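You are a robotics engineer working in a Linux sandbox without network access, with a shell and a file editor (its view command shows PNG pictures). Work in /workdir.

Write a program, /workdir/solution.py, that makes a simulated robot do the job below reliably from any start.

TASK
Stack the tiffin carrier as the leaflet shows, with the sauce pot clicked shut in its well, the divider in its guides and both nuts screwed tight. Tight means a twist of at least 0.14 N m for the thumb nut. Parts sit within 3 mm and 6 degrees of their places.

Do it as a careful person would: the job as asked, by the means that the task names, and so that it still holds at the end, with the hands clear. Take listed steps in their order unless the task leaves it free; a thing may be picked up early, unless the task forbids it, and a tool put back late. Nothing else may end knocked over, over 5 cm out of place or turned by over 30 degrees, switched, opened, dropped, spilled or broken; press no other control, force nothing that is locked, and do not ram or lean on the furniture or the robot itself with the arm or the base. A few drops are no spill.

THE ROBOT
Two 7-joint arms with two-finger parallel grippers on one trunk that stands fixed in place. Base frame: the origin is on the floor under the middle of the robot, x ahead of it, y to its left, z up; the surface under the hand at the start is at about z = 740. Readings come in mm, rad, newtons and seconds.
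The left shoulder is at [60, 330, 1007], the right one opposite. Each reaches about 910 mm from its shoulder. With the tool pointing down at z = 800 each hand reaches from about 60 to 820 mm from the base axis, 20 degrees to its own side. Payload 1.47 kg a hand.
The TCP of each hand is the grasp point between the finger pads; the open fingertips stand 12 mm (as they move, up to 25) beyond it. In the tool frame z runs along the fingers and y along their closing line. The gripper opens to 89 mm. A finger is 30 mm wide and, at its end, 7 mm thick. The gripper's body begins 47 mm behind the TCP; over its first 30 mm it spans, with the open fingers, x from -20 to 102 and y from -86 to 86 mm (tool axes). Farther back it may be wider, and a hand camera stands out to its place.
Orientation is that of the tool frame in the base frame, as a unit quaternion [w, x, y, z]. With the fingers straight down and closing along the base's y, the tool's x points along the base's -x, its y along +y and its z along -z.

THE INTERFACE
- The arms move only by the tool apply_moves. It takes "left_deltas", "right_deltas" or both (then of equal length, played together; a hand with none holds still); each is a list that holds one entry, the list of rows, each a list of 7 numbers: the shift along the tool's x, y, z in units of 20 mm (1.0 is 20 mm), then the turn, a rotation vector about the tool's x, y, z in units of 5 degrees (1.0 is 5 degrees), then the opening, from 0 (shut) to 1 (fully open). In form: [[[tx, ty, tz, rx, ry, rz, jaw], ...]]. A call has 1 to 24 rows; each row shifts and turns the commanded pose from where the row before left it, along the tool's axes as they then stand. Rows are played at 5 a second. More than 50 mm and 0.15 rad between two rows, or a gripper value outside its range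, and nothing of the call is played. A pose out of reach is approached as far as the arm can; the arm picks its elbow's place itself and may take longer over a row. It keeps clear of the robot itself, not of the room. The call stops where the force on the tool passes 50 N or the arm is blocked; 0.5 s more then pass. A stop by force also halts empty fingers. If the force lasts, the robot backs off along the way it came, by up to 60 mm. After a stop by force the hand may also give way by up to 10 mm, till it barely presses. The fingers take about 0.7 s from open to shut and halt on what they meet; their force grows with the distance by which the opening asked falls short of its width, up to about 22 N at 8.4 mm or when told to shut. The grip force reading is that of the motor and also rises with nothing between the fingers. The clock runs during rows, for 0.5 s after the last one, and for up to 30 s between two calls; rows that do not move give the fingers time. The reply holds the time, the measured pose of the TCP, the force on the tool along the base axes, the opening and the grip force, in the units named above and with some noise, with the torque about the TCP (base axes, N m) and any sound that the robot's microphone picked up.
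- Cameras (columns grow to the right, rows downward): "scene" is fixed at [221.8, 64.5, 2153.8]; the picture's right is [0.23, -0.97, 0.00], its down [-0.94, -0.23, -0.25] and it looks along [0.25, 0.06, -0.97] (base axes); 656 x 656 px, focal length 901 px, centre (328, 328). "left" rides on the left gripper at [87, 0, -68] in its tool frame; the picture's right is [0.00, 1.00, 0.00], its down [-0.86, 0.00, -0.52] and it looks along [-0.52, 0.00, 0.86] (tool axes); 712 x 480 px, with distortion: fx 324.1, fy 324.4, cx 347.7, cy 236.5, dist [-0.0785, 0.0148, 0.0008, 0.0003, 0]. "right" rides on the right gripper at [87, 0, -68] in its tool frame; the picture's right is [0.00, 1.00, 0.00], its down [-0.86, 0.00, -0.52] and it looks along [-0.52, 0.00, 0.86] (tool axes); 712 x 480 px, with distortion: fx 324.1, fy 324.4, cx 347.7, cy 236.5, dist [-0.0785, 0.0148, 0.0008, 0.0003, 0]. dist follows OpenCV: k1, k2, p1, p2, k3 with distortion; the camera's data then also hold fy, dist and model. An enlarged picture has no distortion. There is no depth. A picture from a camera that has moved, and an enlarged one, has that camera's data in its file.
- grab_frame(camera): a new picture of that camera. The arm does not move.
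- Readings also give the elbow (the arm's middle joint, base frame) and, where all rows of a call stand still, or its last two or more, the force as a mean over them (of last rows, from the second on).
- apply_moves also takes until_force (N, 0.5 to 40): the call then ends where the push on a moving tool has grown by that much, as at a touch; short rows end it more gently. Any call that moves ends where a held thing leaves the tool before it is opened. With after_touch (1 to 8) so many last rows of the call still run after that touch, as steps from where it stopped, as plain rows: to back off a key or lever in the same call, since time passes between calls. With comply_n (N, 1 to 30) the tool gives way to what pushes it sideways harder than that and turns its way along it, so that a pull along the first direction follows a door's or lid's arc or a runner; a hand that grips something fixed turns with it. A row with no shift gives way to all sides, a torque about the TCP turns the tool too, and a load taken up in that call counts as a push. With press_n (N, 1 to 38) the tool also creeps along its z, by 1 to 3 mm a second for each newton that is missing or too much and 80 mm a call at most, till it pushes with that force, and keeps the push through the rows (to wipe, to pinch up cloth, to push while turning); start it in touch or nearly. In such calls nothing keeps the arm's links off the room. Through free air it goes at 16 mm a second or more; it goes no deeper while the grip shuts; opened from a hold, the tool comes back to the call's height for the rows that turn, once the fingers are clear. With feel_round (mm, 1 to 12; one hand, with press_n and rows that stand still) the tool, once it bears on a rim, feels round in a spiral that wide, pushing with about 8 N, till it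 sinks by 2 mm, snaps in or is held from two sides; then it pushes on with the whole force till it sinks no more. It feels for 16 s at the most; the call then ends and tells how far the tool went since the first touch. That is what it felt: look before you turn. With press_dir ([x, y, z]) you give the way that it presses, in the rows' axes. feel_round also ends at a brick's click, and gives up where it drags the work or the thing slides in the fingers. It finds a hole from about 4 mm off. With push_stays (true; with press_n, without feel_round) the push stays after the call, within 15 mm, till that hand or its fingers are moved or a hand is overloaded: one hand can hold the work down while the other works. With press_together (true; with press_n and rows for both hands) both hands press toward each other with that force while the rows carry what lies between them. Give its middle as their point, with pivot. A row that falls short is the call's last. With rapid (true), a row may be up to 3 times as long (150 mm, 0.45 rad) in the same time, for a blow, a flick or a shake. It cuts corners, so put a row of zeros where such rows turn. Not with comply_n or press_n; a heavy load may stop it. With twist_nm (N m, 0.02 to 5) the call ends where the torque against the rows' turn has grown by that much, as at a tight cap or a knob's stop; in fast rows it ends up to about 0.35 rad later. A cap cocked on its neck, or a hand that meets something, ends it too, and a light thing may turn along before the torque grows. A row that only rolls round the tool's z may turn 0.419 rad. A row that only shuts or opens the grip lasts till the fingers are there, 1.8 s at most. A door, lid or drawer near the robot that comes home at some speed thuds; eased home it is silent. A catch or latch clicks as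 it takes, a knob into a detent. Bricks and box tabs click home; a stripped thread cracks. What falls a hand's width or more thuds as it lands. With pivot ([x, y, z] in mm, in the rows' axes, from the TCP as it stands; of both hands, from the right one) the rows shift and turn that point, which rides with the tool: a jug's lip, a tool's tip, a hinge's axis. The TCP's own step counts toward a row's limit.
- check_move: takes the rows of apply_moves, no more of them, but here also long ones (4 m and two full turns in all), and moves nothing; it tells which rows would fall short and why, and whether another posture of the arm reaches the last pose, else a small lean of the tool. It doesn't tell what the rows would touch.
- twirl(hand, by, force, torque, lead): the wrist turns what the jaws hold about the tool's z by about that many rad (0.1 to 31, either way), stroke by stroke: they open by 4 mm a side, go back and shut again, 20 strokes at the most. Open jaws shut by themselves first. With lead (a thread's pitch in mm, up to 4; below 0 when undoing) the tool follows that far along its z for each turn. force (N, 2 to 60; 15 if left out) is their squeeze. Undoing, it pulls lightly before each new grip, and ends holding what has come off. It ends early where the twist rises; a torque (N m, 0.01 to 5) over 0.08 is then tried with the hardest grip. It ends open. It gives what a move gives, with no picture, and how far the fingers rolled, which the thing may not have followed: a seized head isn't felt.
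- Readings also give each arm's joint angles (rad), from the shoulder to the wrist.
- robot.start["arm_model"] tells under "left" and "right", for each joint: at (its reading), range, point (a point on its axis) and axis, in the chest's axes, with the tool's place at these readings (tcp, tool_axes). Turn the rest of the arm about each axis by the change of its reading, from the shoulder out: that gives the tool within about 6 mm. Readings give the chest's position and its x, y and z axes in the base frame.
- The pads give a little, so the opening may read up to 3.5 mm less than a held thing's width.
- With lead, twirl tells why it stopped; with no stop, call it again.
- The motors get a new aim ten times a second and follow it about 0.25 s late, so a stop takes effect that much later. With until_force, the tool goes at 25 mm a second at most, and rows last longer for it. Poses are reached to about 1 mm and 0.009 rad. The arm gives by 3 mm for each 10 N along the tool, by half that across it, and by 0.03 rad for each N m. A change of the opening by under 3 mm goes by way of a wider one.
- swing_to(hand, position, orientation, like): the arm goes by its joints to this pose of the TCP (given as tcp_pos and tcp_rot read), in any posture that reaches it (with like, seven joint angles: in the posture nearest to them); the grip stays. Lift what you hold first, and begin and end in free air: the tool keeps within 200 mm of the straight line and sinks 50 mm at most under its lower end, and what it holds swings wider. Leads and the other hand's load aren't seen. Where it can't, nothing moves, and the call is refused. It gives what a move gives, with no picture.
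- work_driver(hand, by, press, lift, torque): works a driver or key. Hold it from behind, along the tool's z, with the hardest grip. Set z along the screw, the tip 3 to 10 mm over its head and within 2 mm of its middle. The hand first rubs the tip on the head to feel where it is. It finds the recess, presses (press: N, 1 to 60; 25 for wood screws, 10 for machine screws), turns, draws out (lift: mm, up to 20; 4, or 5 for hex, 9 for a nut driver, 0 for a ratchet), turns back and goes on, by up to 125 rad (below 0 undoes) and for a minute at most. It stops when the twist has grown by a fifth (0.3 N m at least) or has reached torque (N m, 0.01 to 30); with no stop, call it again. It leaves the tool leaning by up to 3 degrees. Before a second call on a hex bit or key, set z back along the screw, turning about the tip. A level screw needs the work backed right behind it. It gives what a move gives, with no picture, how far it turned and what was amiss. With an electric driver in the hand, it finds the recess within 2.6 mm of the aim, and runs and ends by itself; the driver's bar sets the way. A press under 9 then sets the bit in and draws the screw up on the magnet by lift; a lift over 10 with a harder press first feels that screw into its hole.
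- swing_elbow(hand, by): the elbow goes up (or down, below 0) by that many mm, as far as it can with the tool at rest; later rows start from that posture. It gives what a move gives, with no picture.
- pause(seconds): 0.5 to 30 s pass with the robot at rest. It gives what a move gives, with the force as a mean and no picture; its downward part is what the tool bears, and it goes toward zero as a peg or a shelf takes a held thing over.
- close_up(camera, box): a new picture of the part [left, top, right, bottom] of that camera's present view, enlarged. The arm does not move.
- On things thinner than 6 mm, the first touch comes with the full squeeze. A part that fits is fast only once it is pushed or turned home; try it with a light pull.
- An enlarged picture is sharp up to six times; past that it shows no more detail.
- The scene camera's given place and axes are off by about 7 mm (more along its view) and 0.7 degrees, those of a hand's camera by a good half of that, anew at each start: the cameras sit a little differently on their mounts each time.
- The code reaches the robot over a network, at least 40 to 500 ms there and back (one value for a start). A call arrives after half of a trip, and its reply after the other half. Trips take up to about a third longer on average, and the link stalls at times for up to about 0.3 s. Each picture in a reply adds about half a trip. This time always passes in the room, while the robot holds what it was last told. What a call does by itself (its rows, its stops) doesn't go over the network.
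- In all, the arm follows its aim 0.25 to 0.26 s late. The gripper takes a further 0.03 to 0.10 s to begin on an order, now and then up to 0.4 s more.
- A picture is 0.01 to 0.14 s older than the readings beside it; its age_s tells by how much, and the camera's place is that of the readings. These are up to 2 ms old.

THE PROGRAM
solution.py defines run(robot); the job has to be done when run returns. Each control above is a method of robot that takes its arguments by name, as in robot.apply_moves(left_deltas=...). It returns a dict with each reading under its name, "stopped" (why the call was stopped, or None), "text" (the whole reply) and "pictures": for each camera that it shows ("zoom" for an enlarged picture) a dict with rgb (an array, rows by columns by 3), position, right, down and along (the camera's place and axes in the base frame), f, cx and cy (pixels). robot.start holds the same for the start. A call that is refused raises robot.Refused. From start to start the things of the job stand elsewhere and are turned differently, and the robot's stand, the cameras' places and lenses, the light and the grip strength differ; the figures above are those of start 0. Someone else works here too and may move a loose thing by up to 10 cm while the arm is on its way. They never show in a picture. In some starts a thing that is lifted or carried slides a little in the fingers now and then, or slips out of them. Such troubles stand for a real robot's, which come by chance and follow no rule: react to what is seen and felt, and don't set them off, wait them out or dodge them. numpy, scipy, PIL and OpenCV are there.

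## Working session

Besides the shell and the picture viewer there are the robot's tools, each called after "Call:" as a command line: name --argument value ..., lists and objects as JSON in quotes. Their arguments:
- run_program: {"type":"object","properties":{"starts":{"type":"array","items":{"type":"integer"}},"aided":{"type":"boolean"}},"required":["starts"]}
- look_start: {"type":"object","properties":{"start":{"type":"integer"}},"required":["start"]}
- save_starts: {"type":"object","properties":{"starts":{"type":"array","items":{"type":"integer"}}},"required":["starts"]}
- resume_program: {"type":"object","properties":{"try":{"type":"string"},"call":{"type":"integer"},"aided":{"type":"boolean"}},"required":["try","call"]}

Start 0 reads:
t: 0.0
left_tcp_pos: [429.9, 368.1, 1031.5]
left_tcp_rot: [0.0, 0.0, 1.0, 0.0]
left_wrist_force: [-0.4, 0.9, 0.2]
left_ft_torque: [-0.01, 0.0, 0.01]
left_width: 89.0
left_grasp_force: 0.2
left_joint angles: [-1.058, -0.539, 0.766, 2.199, 0.374, 1.365, 2.695]
left_elbow: [34.2, 206.0, 1280.0]
right_tcp_pos: [459.7, -54.6, 1022.0]
right_tcp_rot: [0.0, 0.0, 1.0, 0.0]
right_wrist_force: [-0.2, 0.2, 0.2]
right_ft_torque: [-0.01, 0.01, -0.05]
right_width: 88.5
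right_grasp_force: 0.0
right_joint angles: [0.538, 0.023, 0.066, 1.855, -0.002, 1.264, -2.538]
right_elbow: [111.3, -297.7, 1298.0]
chest position: [0.1, 0.0, 1006.9]
chest axes: [[1.0, 0.0004, 0.0], [-0.0004, 1.0, 0.0], [0.0, 0.0, 1.0]]
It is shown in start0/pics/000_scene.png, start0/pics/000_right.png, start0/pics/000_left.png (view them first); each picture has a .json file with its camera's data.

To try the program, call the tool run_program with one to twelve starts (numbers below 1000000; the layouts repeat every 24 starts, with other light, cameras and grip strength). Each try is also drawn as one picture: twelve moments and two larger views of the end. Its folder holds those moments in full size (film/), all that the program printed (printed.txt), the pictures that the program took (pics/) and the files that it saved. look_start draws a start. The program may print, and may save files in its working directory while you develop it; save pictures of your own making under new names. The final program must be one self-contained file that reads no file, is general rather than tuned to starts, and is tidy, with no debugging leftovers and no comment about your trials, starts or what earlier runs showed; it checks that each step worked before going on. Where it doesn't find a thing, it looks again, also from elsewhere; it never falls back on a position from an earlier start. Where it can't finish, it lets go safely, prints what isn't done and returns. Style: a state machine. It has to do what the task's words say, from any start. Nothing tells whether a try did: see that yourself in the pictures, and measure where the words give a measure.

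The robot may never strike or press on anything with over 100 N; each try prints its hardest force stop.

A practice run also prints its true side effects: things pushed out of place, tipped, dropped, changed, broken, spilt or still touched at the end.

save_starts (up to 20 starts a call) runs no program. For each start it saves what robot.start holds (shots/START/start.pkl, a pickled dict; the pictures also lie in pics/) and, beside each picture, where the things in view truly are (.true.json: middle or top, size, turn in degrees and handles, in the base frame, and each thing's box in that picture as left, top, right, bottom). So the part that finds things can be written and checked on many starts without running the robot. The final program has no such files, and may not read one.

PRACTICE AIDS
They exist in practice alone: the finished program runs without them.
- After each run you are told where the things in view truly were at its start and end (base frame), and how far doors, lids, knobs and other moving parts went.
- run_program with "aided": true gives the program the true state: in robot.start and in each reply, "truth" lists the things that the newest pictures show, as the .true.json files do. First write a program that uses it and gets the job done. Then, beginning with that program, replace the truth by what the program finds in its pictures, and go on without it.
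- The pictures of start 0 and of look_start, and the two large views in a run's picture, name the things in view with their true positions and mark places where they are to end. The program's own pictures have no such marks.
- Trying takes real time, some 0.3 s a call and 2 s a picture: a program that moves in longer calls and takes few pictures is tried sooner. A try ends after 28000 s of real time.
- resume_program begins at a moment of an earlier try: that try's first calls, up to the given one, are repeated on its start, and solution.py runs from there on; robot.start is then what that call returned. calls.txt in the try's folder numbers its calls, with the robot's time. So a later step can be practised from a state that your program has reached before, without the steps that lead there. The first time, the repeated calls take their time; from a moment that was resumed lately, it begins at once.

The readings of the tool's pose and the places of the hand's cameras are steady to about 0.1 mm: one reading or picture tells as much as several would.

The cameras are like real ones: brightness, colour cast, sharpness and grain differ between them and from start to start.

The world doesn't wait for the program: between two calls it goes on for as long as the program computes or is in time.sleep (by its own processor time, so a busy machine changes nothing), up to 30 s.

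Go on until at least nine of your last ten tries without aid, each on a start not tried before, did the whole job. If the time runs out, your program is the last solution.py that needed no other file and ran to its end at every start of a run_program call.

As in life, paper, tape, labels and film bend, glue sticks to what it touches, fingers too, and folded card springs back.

```bash
cd /workdir; ls -laR . | head -50; cat start0/pics/*.json; nproc; free -g; python3 -c "import sys, numpy, scipy, cv2; print(sys.version, numpy.__version__, scipy.__version__, cv2.__version__)"
```

```text
.:
total 16
drwxr-xr-x  4 agent agent 4096 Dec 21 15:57 .
drwxr-xr-x 22 root  root  4096 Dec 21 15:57 ..
drwxr-xr-x  2 agent agent 4096 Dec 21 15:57 pics
drwxr-xr-x  3 agent agent 4096 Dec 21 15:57 start0

./pics:
total 8
drwxr-xr-x 2 agent agent 4096 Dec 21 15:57 .
drwxr-xr-x 4 agent agent 4096 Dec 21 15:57 ..

./start0:
total 12
drwxr-xr-x 3 agent agent 4096 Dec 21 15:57 .
drwxr-xr-x 4 agent agent 4096 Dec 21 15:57 ..
drwxr-xr-x 2 agent agent 4096 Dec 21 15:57 pics

./start0/pics:
total 1304
drwxr-xr-x 2 agent agent   4096 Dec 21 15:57 .
drwxr-xr-x 3 agent agent   4096 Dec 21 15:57 ..
-rw-r--r-- 1 agent agent    270 Jan  1  1970 000_left.json
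-rw-r--r-- 1 agent agent 370478 Jan  1  1970 000_left.png
-rw-r--r-- 1 agent agent    271 Jan  1  1970 000_right.json
-rw-r--r-- 1 agent agent 410820 Jan  1  1970 000_right.png
-rw-r--r-- 1 agent agent    195 Jan  1  1970 000_scene.json
-rw-r--r-- 1 agent agent 526751 Jan  1  1970 000_scene.png
{"position": [342.8, 367.7, 1099.5], "right": [-0.0015, 1.0, 0.0003], "down": [0.8569, 0.0012, 0.5154], "along": [0.5154, 0.001, -0.8569], "f": 324.1, "cx": 347.7, "cy": 236.5, "fy": 324.4, "dist": [-0.0785, 0.0148, 0.0008, 0.0003, 0], "model": "radial", "age_s": 0.039}{"position": [372.7, -55.8, 1089.9], "right": [-0.0015, 1.0, 0.0003], "down": [0.8567, 0.0012, 0.5159], "along": [0.5159, 0.0011, -0.8567], "f": 324.1, "cx": 347.7, "cy": 236.5, "fy": 324.4, "dist": [-0.0785, 0.0148, 0.0008, 0.0003, 0], "model": "radial", "age_s": 0.054}{"position": [221.8, 64.5, 2153.8], "right": [0.2347, -0.9721, 0.0], "down": [-0.9406, -0.2271, -0.2524], "along": [0.2454, 0.0592, -0.9676], "f": 901.2, "cx": 328.0, "cy": 328.0, "age_s": 0.032}2
               total        used        free      shared  buff/cache   available
Mem:               3           0           3           0           0           3
Swap:              0           0           0
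3.13.15 (main, Aug  5 2026, 12:25:43) [GCC 15.3.0] 2.3.5 1.16.1 4.12.0
```

View /workdir/start0/pics/000_scene.png

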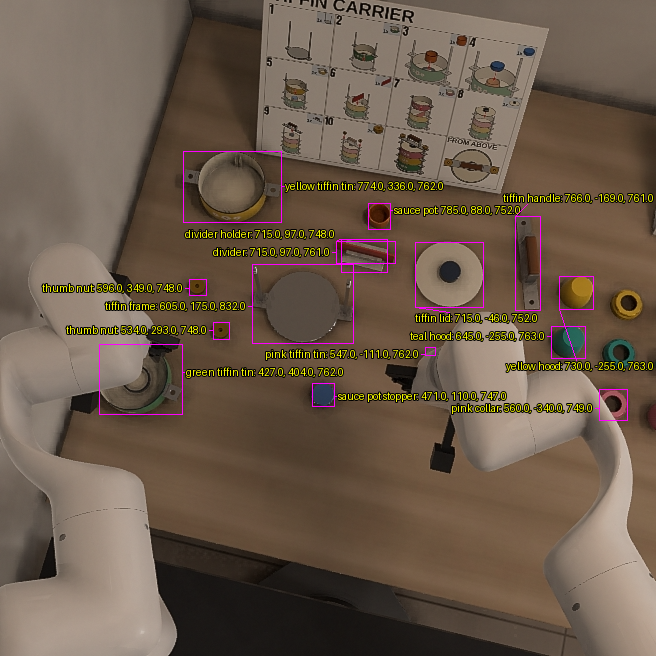

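View /workdir/start0/pics/000_right.png

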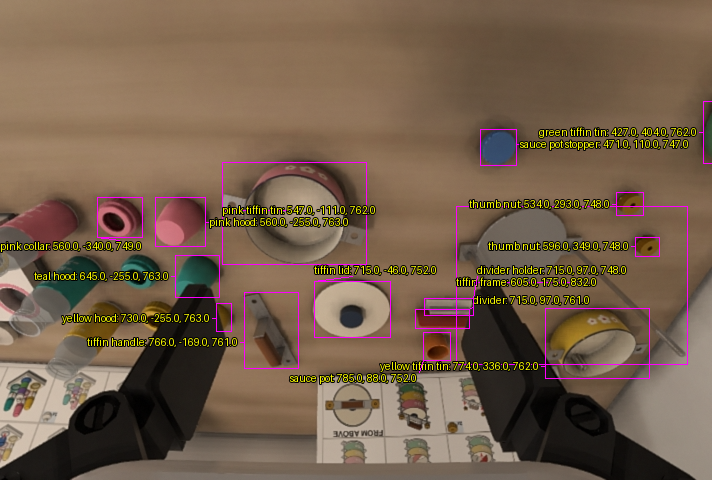

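View /workdir/start0/pics/000_left.png

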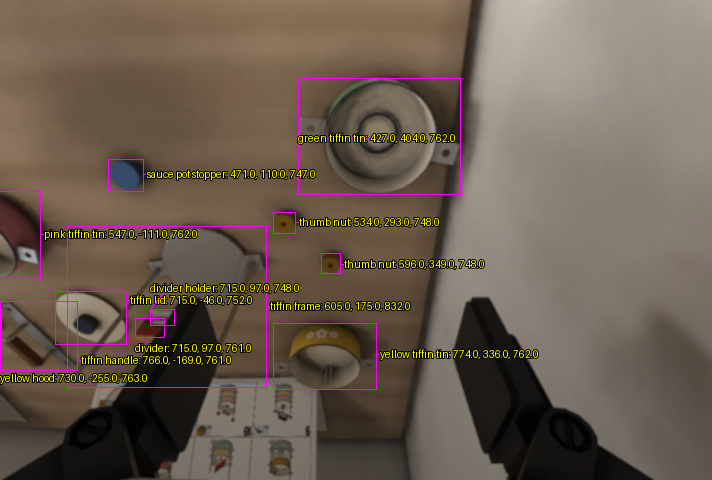

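Call:
save_starts --starts '[0,1,2,3,4,5,6,7,8,9,10,11]'

```text
shots/0: start.pkl, pics/000_scene.true.json, pics/000_right.true.json, pics/000_left.true.json
shots/1: start.pkl, pics/000_scene.true.json, pics/000_right.true.json, pics/000_left.true.json
shots/2: start.pkl, pics/000_scene.true.json, pics/000_right.true.json, pics/000_left.true.json
shots/3: start.pkl, pics/000_scene.true.json, pics/000_right.true.json, pics/000_left.true.json
shots/4: start.pkl, pics/000_scene.true.json, pics/000_right.true.json, pics/000_left.true.json
shots/5: start.pkl, pics/000_scene.true.json, pics/000_right.true.json, pics/000_left.true.json
shots/6: start.pkl, pics/000_scene.true.json, pics/000_right.true.json, pics/000_left.true.json
shots/7: start.pkl, pics/000_scene.true.json, pics/000_right.true.json, pics/000_left.true.json
shots/8: start.pkl, pics/000_scene.true.json, pics/000_right.true.json, pics/000_left.true.json
shots/9: start.pkl, pics/000_scene.true.json, pics/000_right.true.json, pics/000_left.true.json
shots/10: start.pkl, pics/000_scene.true.json, pics/000_right.true.json, pics/000_left.true.json
shots/11: start.pkl, pics/000_scene.true.json, pics/000_right.true.json, pics/000_left.true.json
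```

Call:
save_starts --starts '[12,13,14,15,16,17,18,19,20,21,22,23]'

```text
shots/12: start.pkl, pics/000_scene.true.json, pics/000_right.true.json, pics/000_left.true.json
shots/13: start.pkl, pics/000_scene.true.json, pics/000_right.true.json, pics/000_left.true.json
shots/14: start.pkl, pics/000_scene.true.json, pics/000_right.true.json, pics/000_left.true.json
shots/15: start.pkl, pics/000_scene.true.json, pics/000_right.true.json, pics/000_left.true.json
shots/16: start.pkl, pics/000_scene.true.json, pics/000_right.true.json, pics/000_left.true.json
shots/17: start.pkl, pics/000_scene.true.json, pics/000_right.true.json, pics/000_left.true.json
shots/18: start.pkl, pics/000_scene.true.json, pics/000_right.true.json, pics/000_left.true.json
shots/19: start.pkl, pics/000_scene.true.json, pics/000_right.true.json, pics/000_left.true.json
shots/20: start.pkl, pics/000_scene.true.json, pics/000_right.true.json, pics/000_left.true.json
shots/21: start.pkl, pics/000_scene.true.json, pics/000_right.true.json, pics/000_left.true.json
shots/22: start.pkl, pics/000_scene.true.json, pics/000_right.true.json, pics/000_left.true.json
shots/23: start.pkl, pics/000_scene.true.json, pics/000_right.true.json, pics/000_left.true.json
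```

```bash
cd /workdir; ls shots/0 shots/0/pics; cat shots/0/pics/000_scene.true.json; python3 -c "
import pickle
d=pickle.load(open('shots/0/start.pkl','rb'))
for k,v in d.items():
    if k=='pictures':
        for c,p in v.items(): print(c,{a:(b if a!='rgb' else b.shape) for a,b in p.items()})
    else: print(k,v)
"
```

```text
shots/0:
pics
start.pkl

shots/0/pics:
000_left.json
000_left.png
000_left.true.json
000_right.json
000_right.png
000_right.true.json
000_scene.json
000_scene.png
000_scene.true.json
{"time_s": 0.0, "things": [{"name": "tiffin frame", "centre": [605.0, 175.0, 832.0], "size": [162.0, 120.0, 184.0], "yaw": -86.0, "tilt": 0, "foot_top_z": [740.0, 924.0], "box": [252, 264, 353, 343]}, {"name": "green tiffin tin", "centre": [427.0, 404.0, 762.0], "size": [160.0, 113.0, 45.0], "yaw": -100.0, "tilt": 0, "foot_top_z": [740.0, 785.0], "box": [99, 344, 182, 414]}, {"name": "yellow tiffin tin", "centre": [774.0, 336.0, 762.0], "size": [160.0, 113.0, 45.0], "yaw": -87.0, "tilt": 0, "foot_top_z": [740.0, 785.0], "box": [183, 151, 281, 222]}, {"name": "pink tiffin tin", "centre": [547.0, -111.0, 762.0], "size": [160.0, 113.0, 45.0], "yaw": -106.0, "tilt": 0, "foot_top_z": [740.0, 785.0], "box": [425, 347, 435, 355]}, {"name": "divider", "centre": [715.0, 97.0, 761.0], "size": [98.0, 3.0, 34.0], "yaw": -91.0, "tilt": 0, "foot_top_z": [744.0, 778.0], "box": [336, 241, 395, 263]}, {"name": "sauce pot", "centre": [785.0, 88.0, 752.0], "size": [36.0, 36.0, 25.0], "yaw": -12.0, "tilt": 0, "foot_top_z": [740.0, 765.0], "box": [368, 203, 390, 229]}, {"name": "tiffin lid", "centre": [715.0, -46.0, 752.0], "size": [112.0, 112.0, 24.0], "yaw": -97.0, "tilt": 0, "foot_top_z": [740.0, 764.0], "box": [415, 242, 483, 307]}, {"name": "tiffin handle", "centre": [766.0, -169.0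, 761.0], "size": [162.0, 24.0, 43.0], "yaw": 16.0, "tilt": 0, "foot_top_z": [740.0, 783.0], "box": [515, 216, 540, 310]}, {"name": "sauce pot stopper", "centre": [471.0, 110.0, 747.0], "size": [36.0, 36.0, 15.0], "yaw": 154.0, "tilt": 0, "foot_top_z": [740.0, 755.0], "box": [312, 383, 334, 406]}, {"name": "thumb nut", "centre": [534.0, 293.0, 748.0], "size": [25.0, 25.0, 17.0], "yaw": -172.0, "tilt": 0, "foot_top_z": [740.0, 757.0], "box": [213, 322, 229, 339]}, {"name": "thumb nut", "centre": [596.0, 349.0, 748.0], "size": [25.0, 25.0, 17.0], "yaw": -76.0, "tilt": 0, "foot_top_z": [740.0, 757.0], "box": [189, 279, 206, 295]}, {"name": "pink hood", "centre": [560.0, -255.0, 763.0], "size": [48.0, 48.0, 46.0], "yaw": -90.0, "tilt": 0, "foot_top_z": [740.0, 786.0]}, {"name": "teal hood", "centre": [645.0, -255.0, 763.0], "size": [48.0, 48.0, 46.0], "yaw": -90.0, "tilt": 0, "foot_top_z": [740.0, 786.0], "box": [551, 326, 585, 358]}, {"name": "divider holder", "centre": [715.0, 97.0, 748.0], "size": [70.0, 40.0, 16.0], "yaw": -91.0, "tilt": 0, "foot_top_z": [740.0, 756.0], "box": [341, 239, 387, 272]}, {"name": "pink collar", "centre": [560.0, -340.0, 749.0], "size": [49.0, 49.0, 19.0], "yaw": -90.0, "tilt": 0, "foot_top_z": [740.0, 759.0], "box": [599, 389, 627, 420]}, {"name": "yellow hood", "centre": [730.0, -255.0, 763.0], "size": [48.0, 48.0, 46.0], "yaw": -90.0, "tilt": 0, "foot_top_z": [740.0, 786.0], "box": [559, 276, 593, 309]}]}stopped None
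text t: 0.0
left_tcp_pos: [429.9, 368.1, 1031.5]
left_tcp_rot: [0.0, 0.0, 1.0, 0.0]
left_wrist_force: [-0.4, 0.9, 0.2]
left_ft_torque: [-0.01, 0.0, 0.01]
left_width: 89.0
left_grasp_force: 0.2
left_joint angles: [-1.058, -0.539, 0.766, 2.199, 0.374, 1.365, 2.695]
left_elbow: [34.2, 206.0, 1280.0]
right_tcp_pos: [459.7, -54.6, 1022.0]
right_tcp_rot: [0.0, 0.0, 1.0, 0.0]
right_wrist_force: [-0.2, 0.2, 0.2]
right_ft_torque: [-0.01, 0.01, -0.05]
right_width: 88.5
right_grasp_force: 0.0
right_joint angles: [0.538, 0.023, 0.066, 1.855, -0.002, 1.264, -2.538]
right_elbow: [111.3, -297.7, 1298.0]
chest position: [0.1, 0.0, 1006.9]
chest axes: [[1.0, 0.0004, 0.0], [-0.0004, 1.0, 0.0], [0.0, 0.0, 1.0]]
t 0.0
left_tcp_pos [429.9, 368.1, 1031.5]
left_tcp_rot [0.0, 0.0, 1.0, 0.0]
left_wrist_force [-0.4, 0.9, 0.2]
left_ft_torque [-0.01, 0.0, 0.01]
left_width 89.0
left_grasp_force 0.2
left_joint angles [-1.058, -0.539, 0.766, 2.199, 0.374, 1.365, 2.695]
left_elbow [34.2, 206.0, 1280.0]
right_tcp_pos [459.7, -54.6, 1022.0]
right_tcp_rot [0.0, 0.0, 1.0, 0.0]
right_wrist_force [-0.2, 0.2, 0.2]
right_ft_torque [-0.01, 0.01, -0.05]
right_width 88.5
right_grasp_force 0.0
right_joint angles [0.538, 0.023, 0.066, 1.855, -0.002, 1.264, -2.538]
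right_elbow [111.3, -297.7, 1298.0]
chest position [0.1, 0.0, 1006.9]
chest axes [[1.0, 0.0004, 0.0], [-0.0004, 1.0, 0.0], [0.0, 0.0, 1.0]]
scene {'position': array([ 221.8,   64.5, 2153.8]), 'right': array([ 0.2347, -0.9721,  0.    ]), 'down': array([-0.9406, -0.2271, -0.2524]), 'along': array([ 0.2454,  0.0592, -0.9676]), 'f': 901.2, 'cx': 328.0, 'cy': 328.0, 'age_s': 0.032, 'rgb': (656, 656, 3)}
right {'position': array([ 372.7,  -55.8, 1089.9]), 'right': array([-1.5e-03,  1.0e+00,  3.0e-04]), 'down': array([0.8567, 0.0012, 0.5159]), 'along': array([ 0.5159,  0.0011, -0.8567]), 'f': 324.1, 'cx': 347.7, 'cy': 236.5, 'fy': 324.4, 'dist': array([-0.0785,  0.0148,  0.0008,  0.0003,  0.    ]), 'model': 'radial', 'age_s': 0.054, 'rgb': (480, 712, 3)}
left {'position': array([ 342.8,  367.7, 1099.5]), 'right': array([-1.5e-03,  1.0e+00,  3.0e-04]), 'down': array([0.8569, 0.0012, 0.5154]), 'along': array([ 0.5154,  0.001 , -0.8569]), 'f': 324.1, 'cx': 347.7, 'cy': 236.5, 'fy': 324.4, 'dist': array([-0.0785,  0.0148,  0.0008,  0.0003,  0.    ]), 'model': 'radial', 'age_s': 0.039, 'rgb': (480, 712, 3)}
arm_model {'left': {'at': [-1.05784, -0.53983, 0.76655, 2.19929, 0.3728, 1.36485, 2.69461], 'range': [[-3.05433, 3.05433], [-2.02458, 2.05949], [-3.05433, 3.05433], [-0.05236, 3.15905], [-3.05433, 3.05433], [-1.65806, 3.10669], [-3.05433, 3.05433]], 'point': [[60.0, 330.0, 0.0], [60.0, 330.0, 0.0], [-13.9, 198.8, 251.3], [33.8, 209.2, 270.8], [361.5, 335.2, 271.3], [361.5, 335.2, 271.3], [430.0, 368.0, 174.3]], 'axis': [[0.0, 0.0, -1.0], [-0.8713, 0.4907, 0.0], [0.2522, 0.4478, -0.8578], [-0.3356, 0.8719, 0.3565], [-0.8825, -0.4234, 0.2048], [-0.4326, 0.9016, -0.0001], [0.0002, 0.0002, 1.0]], 'slides': [False, False, False, False, False, False, False], 'tcp': [430.0, 368.0, 24.5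], 'tool_axes': [[-1.0, -0.0003, 0.0002], [-0.0003, 1.0, -0.0002], [-0.0002, -0.0002, -1.0]]}, 'right': {'at': [0.53826, 0.02321, 0.0658, 1.85476, -0.00157, 1.26362, -2.53753], 'range': [[-3.05433, 3.05433], [-2.02458, 2.05949], [-3.05433, 3.05433], [-0.05236, 3.15905], [-3.05433, 3.05433], [-1.65806, 3.10669], [-3.05433, 3.05433]], 'point': [[60.0, -330.0, 0.0], [60.0, -330.0, 0.0], [65.8, -326.5, 292.9], [109.0, -296.7, 291.7], [397.0, -98.0, 262.0], [397.0, -98.0, 262.0], [459.6, -54.8, 165.0]], 'axis': [[0.0, 0.0, 1.0], [-0.5126, 0.8586, 0.0], [0.0199, 0.0119, 0.9997], [-0.5679, 0.8231, 0.0015], [0.7843, 0.5417, -0.3024], [-0.5683, 0.8228, 0.0], [0.0001, 0.0, -1.0]], 'slides': [False, False, False, False, False, False, False], 'tcp': [459.6, -54.8, 15.2], 'tool_axes': [[-1.0, -0.0004, -0.0001], [-0.0004, 1.0, 0.0], [0.0001, 0.0, -1.0]]}}
```

```bash
cd /workdir; cat > summ.py <<'E'
import json,glob,pickle
names=['tiffin frame','green tiffin tin','yellow tiffin tin','pink tiffin tin','divider','sauce pot','sauce pot stopper','tiffin lid','tiffin handle','thumb nut']
alln=set()
for s in range(24):
    th={}
    for c in ['scene','left','right']:
        for t in json.load(open(f'shots/{s}/pics/000_{c}.true.json'))['things']:
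            th[(t['name'],tuple(t['centre']))]=t
    d=pickle.load(open(f'shots/{s}/start.pkl','rb'))
    out=[]
    for (n,c),t in th.items():
        alln.add((n,tuple(t['size'])))
        if 'tiffin' in n or n in names:
            out.append(f"{n.replace('tiffin ','').replace('sauce ','').replace('thumb ','')[:7]}({c[0]:.0f},{c[1]:.0f},{t['yaw']:.0f})")
    z=[t['foot_top_z'][0] for t in th.values() if t['name']=='tiffin frame']
    print(s,z,' '.join(out))
for a in sorted(alln): print(a)
E
python3 summ.py
python3 -c "
from PIL import Image
ims=[Image.open(f'/workdir/shots/{s}/pics/000_scene.png') for s in range(1,7)]
W=Image.new('RGB',(656*3,656*2))
for i,m in enumerate(ims): W.paste(m,(656*(i%3),656*(i//3)))
W.save('/tmp/m.png')
"
```

```text
0 [740.0] frame(605,175,-86) green t(427,404,-100) yellow (774,336,-87) pink ti(547,-111,-106) divider(715,97,-91) pot(785,88,-12) lid(715,-46,-97) handle(766,-169,16) pot sto(471,110,154) nut(534,293,-172) nut(596,349,-76)
1 [740.0] frame(641,175,-97) green t(422,373,34) yellow (736,388,-107) pink ti(495,-118,130) divider(766,188,-86) pot(404,157,170) lid(751,0,-95) handle(790,-143,-1) pot sto(423,46,-160) nut(617,11,87) nut(531,155,-166)
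2 [740.0] frame(613,161,-72) green t(528,369,-70) yellow (756,397,-177) pink ti(377,-21,-74) divider(761,140,-66) pot(745,232,-141) lid(622,-44,-99) handle(836,-162,-179) pot sto(426,127,91) nut(830,21,138) nut(444,217,-17)
3 [740.0] frame(614,142,-103) green t(599,359,-91) yellow (742,349,84) pink ti(427,-111,-70) divider(744,185,-76) pot(481,286,-169) lid(677,-64,-57) handle(846,-211,63) pot sto(427,26,23) nut(421,229,-63) nut(407,167,179)
4 [740.0] frame(637,221,-83) green t(392,430,-4) yellow (716,453,21) pink ti(527,-15,-151) divider(755,252,-100) pot(561,382,-90) lid(707,38,-102) handle(730,-64,1) pot sto(458,292,138) nut(484,165,-99) nut(814,239,-26)
5 [740.0] frame(630,140,-90) green t(396,334,125) yellow (705,358,-44) pink ti(545,-56,89) divider(790,133,-120) pot(531,205,24) lid(723,-59,-11) handle(894,-119,82) pot sto(484,90,130) nut(722,44,-124) nut(763,224,-172)
6 [740.0] frame(593,154,-92) green t(525,380,-150) yellow (726,354,-80) pink ti(572,-64,87) divider(718,83,-127) pot(409,97,-142) lid(727,-63,-143) handle(841,-185,7) pot sto(474,251,172) nut(410,152,97) nut(460,154,164)
7 [740.0] frame(622,235,89) green t(507,461,177) yellow (763,450,73) pink ti(445,-53,-8) divider(726,251,-98) pot(489,248,78) lid(646,5,62) handle(802,-147,5) pot sto(750,128,46) nut(392,229,-106) nut(426,141,-170)
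8 [740.0] frame(634,153,-93) green t(583,382,-82) yellow (755,386,-5) pink ti(520,-119,95) divider(755,126,-75) pot(497,188,-116) lid(702,-34,81) handle(869,-212,-8) pot sto(492,95,28) nut(411,176,-103) nut(451,36,-10)
9 [740.0] frame(576,162,78) green t(588,355,-95) yellow (759,419,-1) pink ti(519,-59,30) divider(762,206,-100) pot(470,389,-57) lid(746,-54,-94) handle(859,-190,-19) pot sto(626,-188,-66) nut(454,185,74) nut(698,271,-40)
10 [740.0] frame(641,170,-85) green t(583,354,-93) yellow (728,381,-82) pink ti(489,-77,121) divider(774,171,-90) pot(380,267,-79) lid(680,-17,-73) handle(848,-121,0) pot sto(508,73,126) nut(517,165,-122) nut(389,117,85)
11 [740.0] frame(652,140,-85) green t(487,355,176) yellow (730,324,177) pink ti(493,-120,-160) divider(755,191,-89) pot(501,170,36) lid(683,-58,-158) handle(854,-163,-163) pot sto(819,146,158) nut(575,19,-120) nut(548,106,-14)
12 [740.0] frame(618,121,-78) green t(433,347,-78) yellow (742,377,75) pink ti(569,-74,-86) divider(797,128,-107) pot(614,426,24) lid(713,-52,-79) handle(877,-172,-38) pot sto(480,101,35) nut(419,110,-68) nut(501,213,-68)
13 [740.0] frame(572,206,179) green t(580,434,-93) yellow (758,424,168) pink ti(386,33,68) divider(743,193,-95) pot(499,311,-53) lid(642,47,-80) handle(744,-93,-4) pot sto(401,264,-51) nut(792,107,11) nut(371,343,-2)
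14 [740.0] frame(609,136,-93) green t(457,351,9) yellow (756,362,-98) pink ti(528,-60,158) divider(754,86,-64) pot(638,277,50) lid(712,-45,-179) handle(801,-186,-3) pot sto(502,-182,-10) nut(443,65,36) nut(494,131,-78)
15 [740.0] frame(628,163,-91) green t(570,350,-90) yellow (758,357,-94) pink ti(434,2,146) divider(784,160,-77) pot(436,288,-167) lid(681,-16,-12) handle(723,-176,-16) pot sto(437,210,147) nut(517,217,-74) nut(656,283,-173)
16 [740.0] frame(644,143,-98) green t(552,363,79) yellow (741,335,-8) pink ti(451,-65,-34) divider(772,64,-85) pot(434,313,-40) lid(682,-71,-8) handle(763,-164,2) pot sto(460,94,-53) nut(528,120,67) nut(512,212,112)
17 [740.0] frame(620,125,-62) green t(599,363,-66) yellow (778,356,-104) pink ti(543,-124,-162) divider(773,126,-108) pot(477,11,72) lid(727,-51,-176) handle(742,-173,15) pot sto(772,208,-2) nut(438,159,40) nut(497,219,172)
18 [740.0] frame(615,145,-95) green t(479,372,-180) yellow (711,351,-59) pink ti(427,-136,18) divider(756,171,-81) pot(508,-19,-90) lid(622,-30,-90) handle(809,-133,2) pot sto(499,177,-122) nut(386,147,37) nut(450,234,-81)
19 [740.0] frame(613,256,-88) green t(403,377,-136) yellow (746,465,-8) pink ti(571,37,-83) divider(755,250,-114) pot(405,220,159) lid(729,56,86) handle(785,-63,8) pot sto(584,418,-175) nut(751,331,62) nut(512,241,-142)
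20 [740.0] frame(645,115,-94) green t(508,417,-55) yellow (746,357,-63) pink ti(609,-71,-14) divider(755,138,-77) pot(576,277,-15) lid(777,-51,90) handle(669,-188,4) pot sto(416,19,29) nut(447,158,-45) nut(479,216,21)
21 [740.0] frame(584,133,-89) green t(563,383,-5) yellow (755,371,83) pink ti(593,-68,-99) divider(748,111,-114) pot(480,241,-87) lid(751,-49,104) handle(730,-193,-175) pot sto(369,32,-78) nut(488,118,-131) nut(720,208,-156)
22 [740.0] frame(593,159,-89) green t(538,366,25) yellow (722,378,-88) pink ti(422,-118,-166) divider(729,235,-110) pot(411,111,132) lid(636,-54,87) handle(636,-169,-3) pot sto(490,188,-101) nut(518,40,-10) nut(691,134,-51)
23 [740.0] frame(639,145,92) green t(515,366,-47) yellow (711,359,-91) pink ti(565,-56,-87) divider(763,167,-65) pot(474,97,-19) lid(717,-44,-61) handle(721,-172,176) pot sto(417,205,-12) nut(367,93,-33) nut(529,229,-136)
('blue powder pot', (49.0, 49.0, 43.0))
('bottle caddy', (170.0, 170.0, 32.0))
('divider', (98.0, 3.0, 34.0))
('divider holder', (70.0, 40.0, 16.0))
('green tiffin tin', (160.0, 113.0, 45.0))
('pink baby bottle', (49.0, 49.0, 112.0))
('pink collar', (49.0, 49.0, 19.0))
('pink hood', (48.0, 48.0, 46.0))
('pink tiffin tin', (160.0, 113.0, 45.0))
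('sauce pot', (36.0, 36.0, 25.0))
('sauce pot stopper', (36.0, 36.0, 15.0))
('teal baby bottle', (49.0, 49.0, 112.0))
('teal collar', (49.0, 49.0, 19.0))
('teal hood', (48.0, 48.0, 46.0))
('thumb nut', (25.0, 25.0, 17.0))
('tiffin frame', (162.0, 120.0, 184.0))
('tiffin handle', (162.0, 24.0, 43.0))
('tiffin lid', (112.0, 112.0, 24.0))
('yellow hood', (48.0, 48.0, 46.0))
('yellow tiffin tin', (160.0, 113.0, 45.0))
```

View /tmp/m.png

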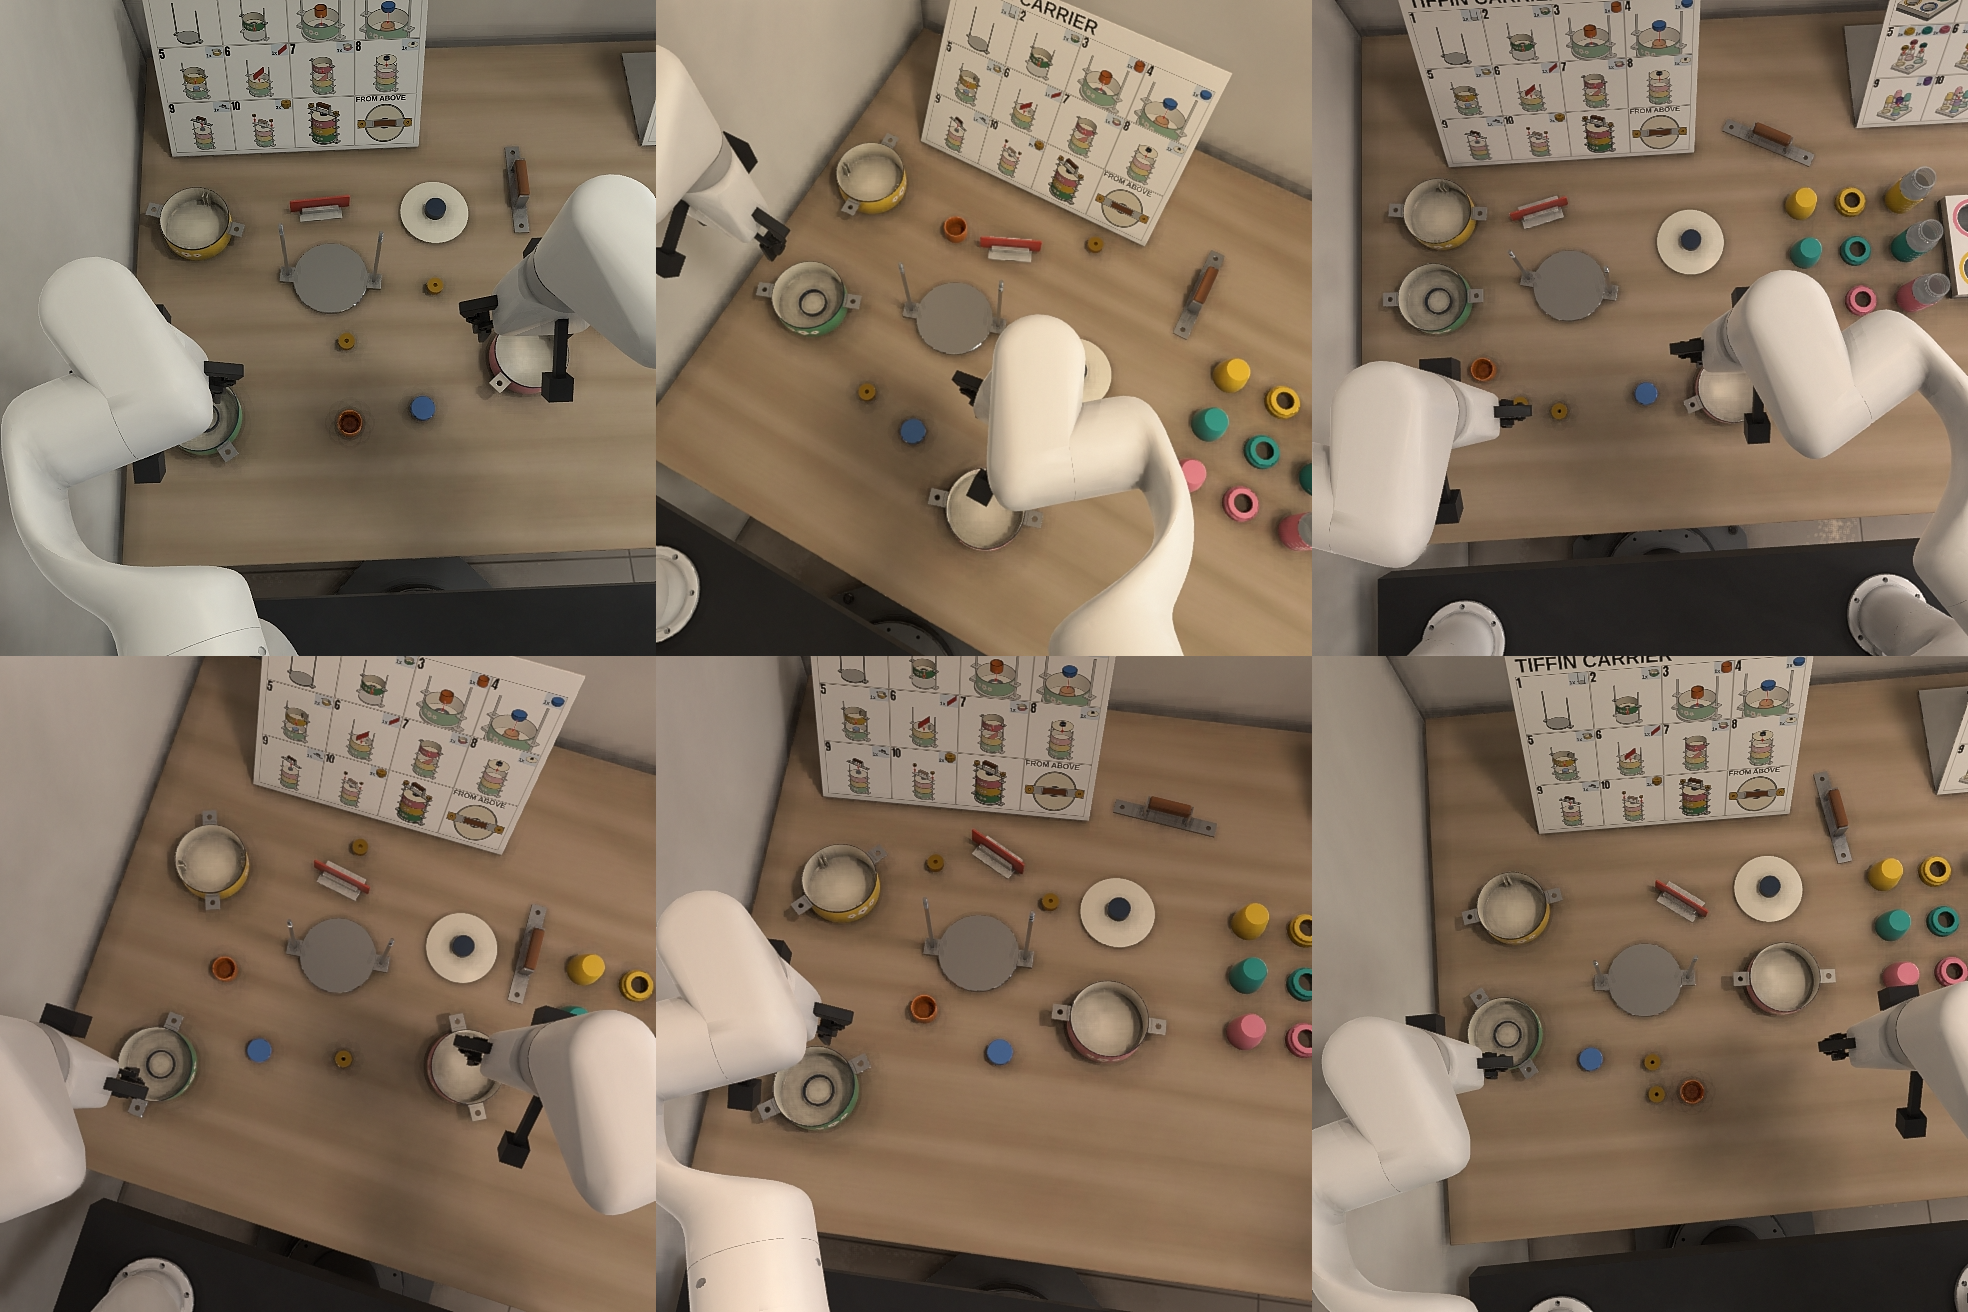

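```bash
cd /workdir; cat > solution.py <<'E'
import numpy as np
from PIL import Image
def run(robot):
    print([a for a in dir(robot) if not a.startswith('_')])
    boxes=[[255,0,405,150],[395,10,555,170],[250,70,380,200],[370,80,530,200],[170,135,290,235],[245,250,365,355],[325,195,405,275],[405,205,555,320],[180,270,240,345],[300,370,350,420]]
    for i,b in enumerate(boxes):
        r=robot.close_up(camera='scene',box=b)
        p=r['pictures']['zoom']
        print(r['t'] if 't' in r else None, {k:(v if k!='rgb' else v.shape) for k,v in p.items()})
        if i==0: print(r['text'], r.keys())
    r=robot.grab_frame(camera='left'); print(r['text'], r.keys())
    r=robot.apply_moves(left_deltas=[[[0,0,0,0,0,0,1]]]); print(r['text'], r.keys(), r['pictures'].keys())
    r=robot.check_move(left_deltas=[[[0,0,5,0,0,0,1],[-40,0,0,0,0,0,1]]]); print(r['text'], r.keys())
    r=robot.pause(seconds=0.5); print(r['text'], r.keys())
E
```

```text
(no output)
```

Call:
run_program --starts '[0]'

```text
start 0: the program ran to its end; ended at 6 s after 14 calls; force stops 0; side effects: none; picture: runs/003_start0/film.png
truly, at the start (base frame, mm): tiffin frame middle [605.0, 175.0, 832.0], turned -86.0 degrees; green tiffin tin middle [427.0, 404.0, 762.0], turned -100.0 degrees; yellow tiffin tin middle [774.0, 336.0, 762.0], turned -87.0 degrees; pink tiffin tin middle [547.0, -111.0, 762.0], turned -106.0 degrees; divider middle [715.0, 97.0, 761.0], turned -91.0 degrees; sauce pot middle [785.0, 88.0, 752.0], turned -12.0 degrees; tiffin lid middle [715.0, -46.0, 752.0], turned -97.0 degrees; tiffin handle middle [766.0, -169.0, 761.0], turned 16.0 degrees; sauce pot stopper middle [471.0, 110.0, 747.0], turned 154.0 degrees; thumb nut middle [534.0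, 293.0, 748.0], turned -172.0 degrees; thumb nut middle [596.0, 349.0, 748.0], turned -76.0 degrees; pink hood middle [560.0, -255.0, 763.0], turned -90.0 degrees; teal hood middle [645.0, -255.0, 763.0], turned -90.0 degrees; divider holder middle [715.0, 97.0, 748.0], turned -91.0 degrees; pink collar middle [560.0, -340.0, 749.0], turned -90.0 degrees; yellow hood middle [730.0, -255.0, 763.0], turned -90.0 degrees
truly, at the end (base frame, mm): tiffin frame middle [605.0, 175.0, 832.0], turned -86.0 degrees; green tiffin tin middle [427.0, 404.0, 762.0], turned -100.0 degrees; yellow tiffin tin middle [774.0, 336.0, 762.0], turned -87.0 degrees; pink tiffin tin middle [547.0, -111.0, 762.0], turned -106.0 degrees; divider middle [715.0, 97.0, 761.0], turned -91.0 degrees; sauce pot middle [785.0, 88.0, 752.0], turned -12.0 degrees; tiffin lid middle [715.0, -46.0, 752.0], turned -97.0 degrees; tiffin handle middle [766.0, -169.0, 761.0], turned 16.0 degrees; sauce pot stopper middle [471.0, 110.0, 747.0], turned 154.0 degrees; thumb nut middle [534.0, 293.0, 748.0], turned -172.0 degrees; thumb nut middle [596.0, 349.0, 748.0], turned -76.0 degrees; pink hood middle [560.0, -255.0, 763.0], turned -90.0 degrees; teal hood middle [645.0, -255.0, 763.0], turned -90.0 degrees; divider holder middle [715.0, 97.0, 748.0], turned -91.0 degrees; pink collar middle [560.0, -340.0, 749.0], turned -90.0 degrees; yellow hood middle [730.0, -255.0, 763.0], turned -90.0 degrees
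, 0.0]
left_width: 89.0
left_grasp_force: 0.0
left_joint angles: [-1.058, -0.539, 0.766, 2.199, 0.374, 1.365, 2.695]
left_elbow: [34.2, 206.0, 1280.0]
right_tcp_pos: [459.7, -54.6, 1022.0]
right_tcp_rot: [0.0, 0.0, 1.0, 0.0]
right_wrist_force: [0.5, 0.8, 0.1]
right_mean force: [0.03, 0.05, 0.15]
right_ft_torque: [0.03, 0.01, 0.01]
right_width: 88.5
right_grasp_force: 0.0
right_joint angles: [0.538, 0.024, 0.066, 1.854, -0.002, 1.264, -2.538]
right_elbow: [111.3, -297.7, 1298.0]
left joints allow a turn about the tool's z of: [6.109, -1.222]
chest position: [0.1, 0.0, 1006.9]
chest axes: [[1.0, 0.0, 0.0], [0.0, 1.0, 0.0], [0.0, 0.0, 1.0]] dict_keys(['stopped', 'text', 't', 'left_tcp_pos', 'left_tcp_rot', 'left_wrist_force', 'left_mean force', 'left_ft_torque', 'left_width', 'left_grasp_force', 'left_joint angles', 'left_elbow', 'right_tcp_pos', 'right_tcp_rot', 'right_wrist_force', 'right_mean force', 'right_ft_torque', 'right_width', 'right_grasp_force', 'right_joint angles', 'right_elbow', "left joints allow a turn about the tool's z of", 'chest position', 'chest axes', 'pictures']) dict_keys([])
left hand would fall short: row 2 (row 2: the arm is stretched; short by 471.0 mm and 0.0 rad; no clear posture reaches the last pose from here) dict_keys(['stopped', 'text', 'left hand would fall short', 'pictures'])
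t: 5.6
left_tcp_pos: [430.0, 367.9, 1031.5]
left_tcp_rot: [0.0, 0.0, 1.0, 0.0]
left_wrist_force: [-0.9, 0.1, -0.2]
left_mean force: [0.11, -0.06, 0.17]
left_ft_torque: [0.01, 0.01, 0.01]
left_width: 89.0
left_grasp_force: 0.1
left_joint angles: [-1.058, -0.539, 0.766, 2.199, 0.374, 1.365, 2.695]
left_elbow: [34.2, 206.0, 1280.0]
right_tcp_pos: [459.7, -54.6, 1022.0]
right_tcp_rot: [0.0, 0.0, 1.0, 0.0]
right_wrist_force: [-0.2, -0.8, 0.6]
right_mean force: [0.02, -0.03, 0.0]
right_ft_torque: [0.0, 0.0, 0.02]
right_width: 88.5
right_grasp_force: 0.0
right_joint angles: [0.538, 0.024, 0.066, 1.854, -0.002, 1.264, -2.538]
right_elbow: [111.3, -297.7, 1298.0]
chest position: [0.1, 0.0, 1006.9]
chest axes: [[1.0, 0.0, 0.0], [0.0, 1.0, 0.0], [0.0, 0.0, 1.0]] dict_keys(['stopped', 'text', 't', 'left_tcp_pos', 'left_tcp_rot', 'left_wrist_force', 'left_mean force', 'left_ft_torque', 'left_width', 'left_grasp_force', 'left_joint angles', 'left_elbow', 'right_tcp_pos', 'right_tcp_rot', 'right_wrist_force', 'right_mean force', 'right_ft_torque', 'right_width', 'right_grasp_force', 'right_joint angles', 'right_elbow', 'chest position', 'chest axes', 'pictures'])
```

```bash
cd /workdir; ls runs/003_start0 runs/003_start0/pics; head -c 2500 runs/003_start0/printed.txt; cat runs/003_start0/calls.txt | head -20; python3 -c "
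from PIL import Image
import glob
fs=sorted(glob.glob('runs/003_start0/pics/*zoom*.png'))
print([Image.open(f).size for f in fs])
W=Image.new('RGB',(1400,1400))
for i,f in enumerate(fs[:4]): W.paste(Image.open(f),(700*(i%2),700*(i//2)))
W.save('/tmp/m.png')
W=Image.new('RGB',(2000,1400))
for i,f in enumerate(fs[4:]): W.paste(Image.open(f),(666*(i%3),700*(i//3)))
W.save('/tmp/m2.png')
"
```

```text
runs/003_start0:
calls.txt
film
film.png
pics
printed.txt
solution.py

runs/003_start0/pics:
000_left.json
000_left.png
000_right.json
000_right.png
000_scene.json
000_scene.png
001_zoom.json
001_zoom.png
002_zoom.json
002_zoom.png
003_zoom.json
003_zoom.png
004_zoom.json
004_zoom.png
005_zoom.json
005_zoom.png
006_zoom.json
006_zoom.png
007_zoom.json
007_zoom.png
008_zoom.json
008_zoom.png
009_zoom.json
009_zoom.png
010_zoom.json
010_zoom.png
011_left.json
011_left.png
['Refused', 'start']
None {'position': array([ 221.8,   64.5, 2153.8]), 'right': array([ 0.2347, -0.9721,  0.    ]), 'down': array([-0.9406, -0.2271, -0.2524]), 'along': array([ 0.2454,  0.0592, -0.9676]), 'f': 3941.1, 'cx': 319.3, 'cy': 1434.5, 'age_s': 0.032, 'rgb': (656, 656, 3)}
4.37 times; it has an f, cx and cy of its own dict_keys(['stopped', 'text', '4.37 times; it has an f, cx and cy of its own', 'pictures'])
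None {'position': array([ 221.8,   64.5, 2153.8]), 'right': array([ 0.2347, -0.9721,  0.    ]), 'down': array([-0.9406, -0.2271, -0.2524]), 'along': array([ 0.2454,  0.0592, -0.9676]), 'f': 3694.8, 'cx': -274.7, 'cy': 1303.8, 'age_s': 0.032, 'rgb': (656, 656, 3)}
None {'position': array([ 221.8,   64.5, 2153.8]), 'right': array([ 0.2347, -0.9721,  0.    ]), 'down': array([-0.9406, -0.2271, -0.2524]), 'along': array([ 0.2454,  0.0592, -0.9676]), 'f': 4547.5, 'cx': 393.6, 'cy': 1301.9, 'age_s': 0.032, 'rgb': (656, 656, 3)}
None {'position': array([ 221.8,   64.5, 2153.8]), 'right': array([ 0.2347, -0.9721,  0.    ]), 'down': array([-0.9406, -0.2271, -0.2524]), 'along': array([ 0.2454,  0.0592, -0.9676]), 'f': 3694.8, 'cx': -172.2, 'cy': 1098.8, 'age_s': 0.042, 'rgb': (656, 656, 3)}
None {'position': array([ 221.8,   64.5, 2153.8]), 'right': array([ 0.2347, -0.9721,  0.    ]), 'down': array([-0.9406, -0.2271, -0.2524]), 'along': array([ 0.2454,  0.0592, -0.9676]), 'f': 4926.4, 'cx': 863.7, 'cy': 1109.7, 'age_s': 0.053, 'rgb': (656, 656, 3)}
None {'position': array([ 221.8,   64.5, 2153.8]), 'right': array([ 0.2347, -0.9721,  0.    ]), 'down': array([-0.9406, -0.2271, -0.2524]), 'along': array([ 0.2454,  0.0592, -0.9676]), 'f': 4926.4, 'cx': 453.7, 'cy': 467.4, 'age_s': 0.053, 'rgb': (656, 656, 3)}
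None {'position': array([ 221.8,   64.5, 2153.8]), 'right': array([ 0.2347, -0.9721,  0.    ]), 'down': array([-0.9406, -0.2271, -0.2524]), 'along': array([ 0.2454,  0.0592, -0.9676]), 'f': 7389.6, 'cx': 24.6, 'cy': 1090.6, 'age_s': 0.053, 'rgb': (656, 656, 3)}
None {'position': array([ 221.8,   64.5, 2153.8]), 'right': array([ 0.2347, -0.9721,  0.    ]), 'down': array([-0.9406, -0.2271, -0.2524]), 'along': array([ 0.2454,  0.0592, -0.9676]), 'f': 3941.1, 'cx': -336.7, 'cy': 614.5, 'age_s': 0.03, 'rgb': (656, 656, 3)}
None {'position': array([ 221.8,   64.5, 2153.8]), 'right': array([ 0.2347, -0.9721,  0.    ]), 'down': array([-0.9406, -0.2271, -0.2524]), 'along': array([ 0.2454,  0.0592, -0.9676]), 'f': 7882.3, 'cx': 1360.1, 'cy': 507.3, 'age_s': 0.051 0.2 s close_up
2 0.5 s close_up
3 0.8 s close_up
4 1.1 s close_up
5 1.4 s close_up
6 1.7 s close_up
7 2.0 s close_up
8 2.3 s close_up
9 2.6 s close_up
10 2.9 s close_up
11 3.2 s grab_frame
12 4.2 s apply_moves
13 4.4 s check_move
14 5.6 s pause
[(656, 656), (656, 656), (656, 656), (656, 656), (656, 656), (656, 656), (656, 656), (656, 656), (656, 656), (656, 656)]
```

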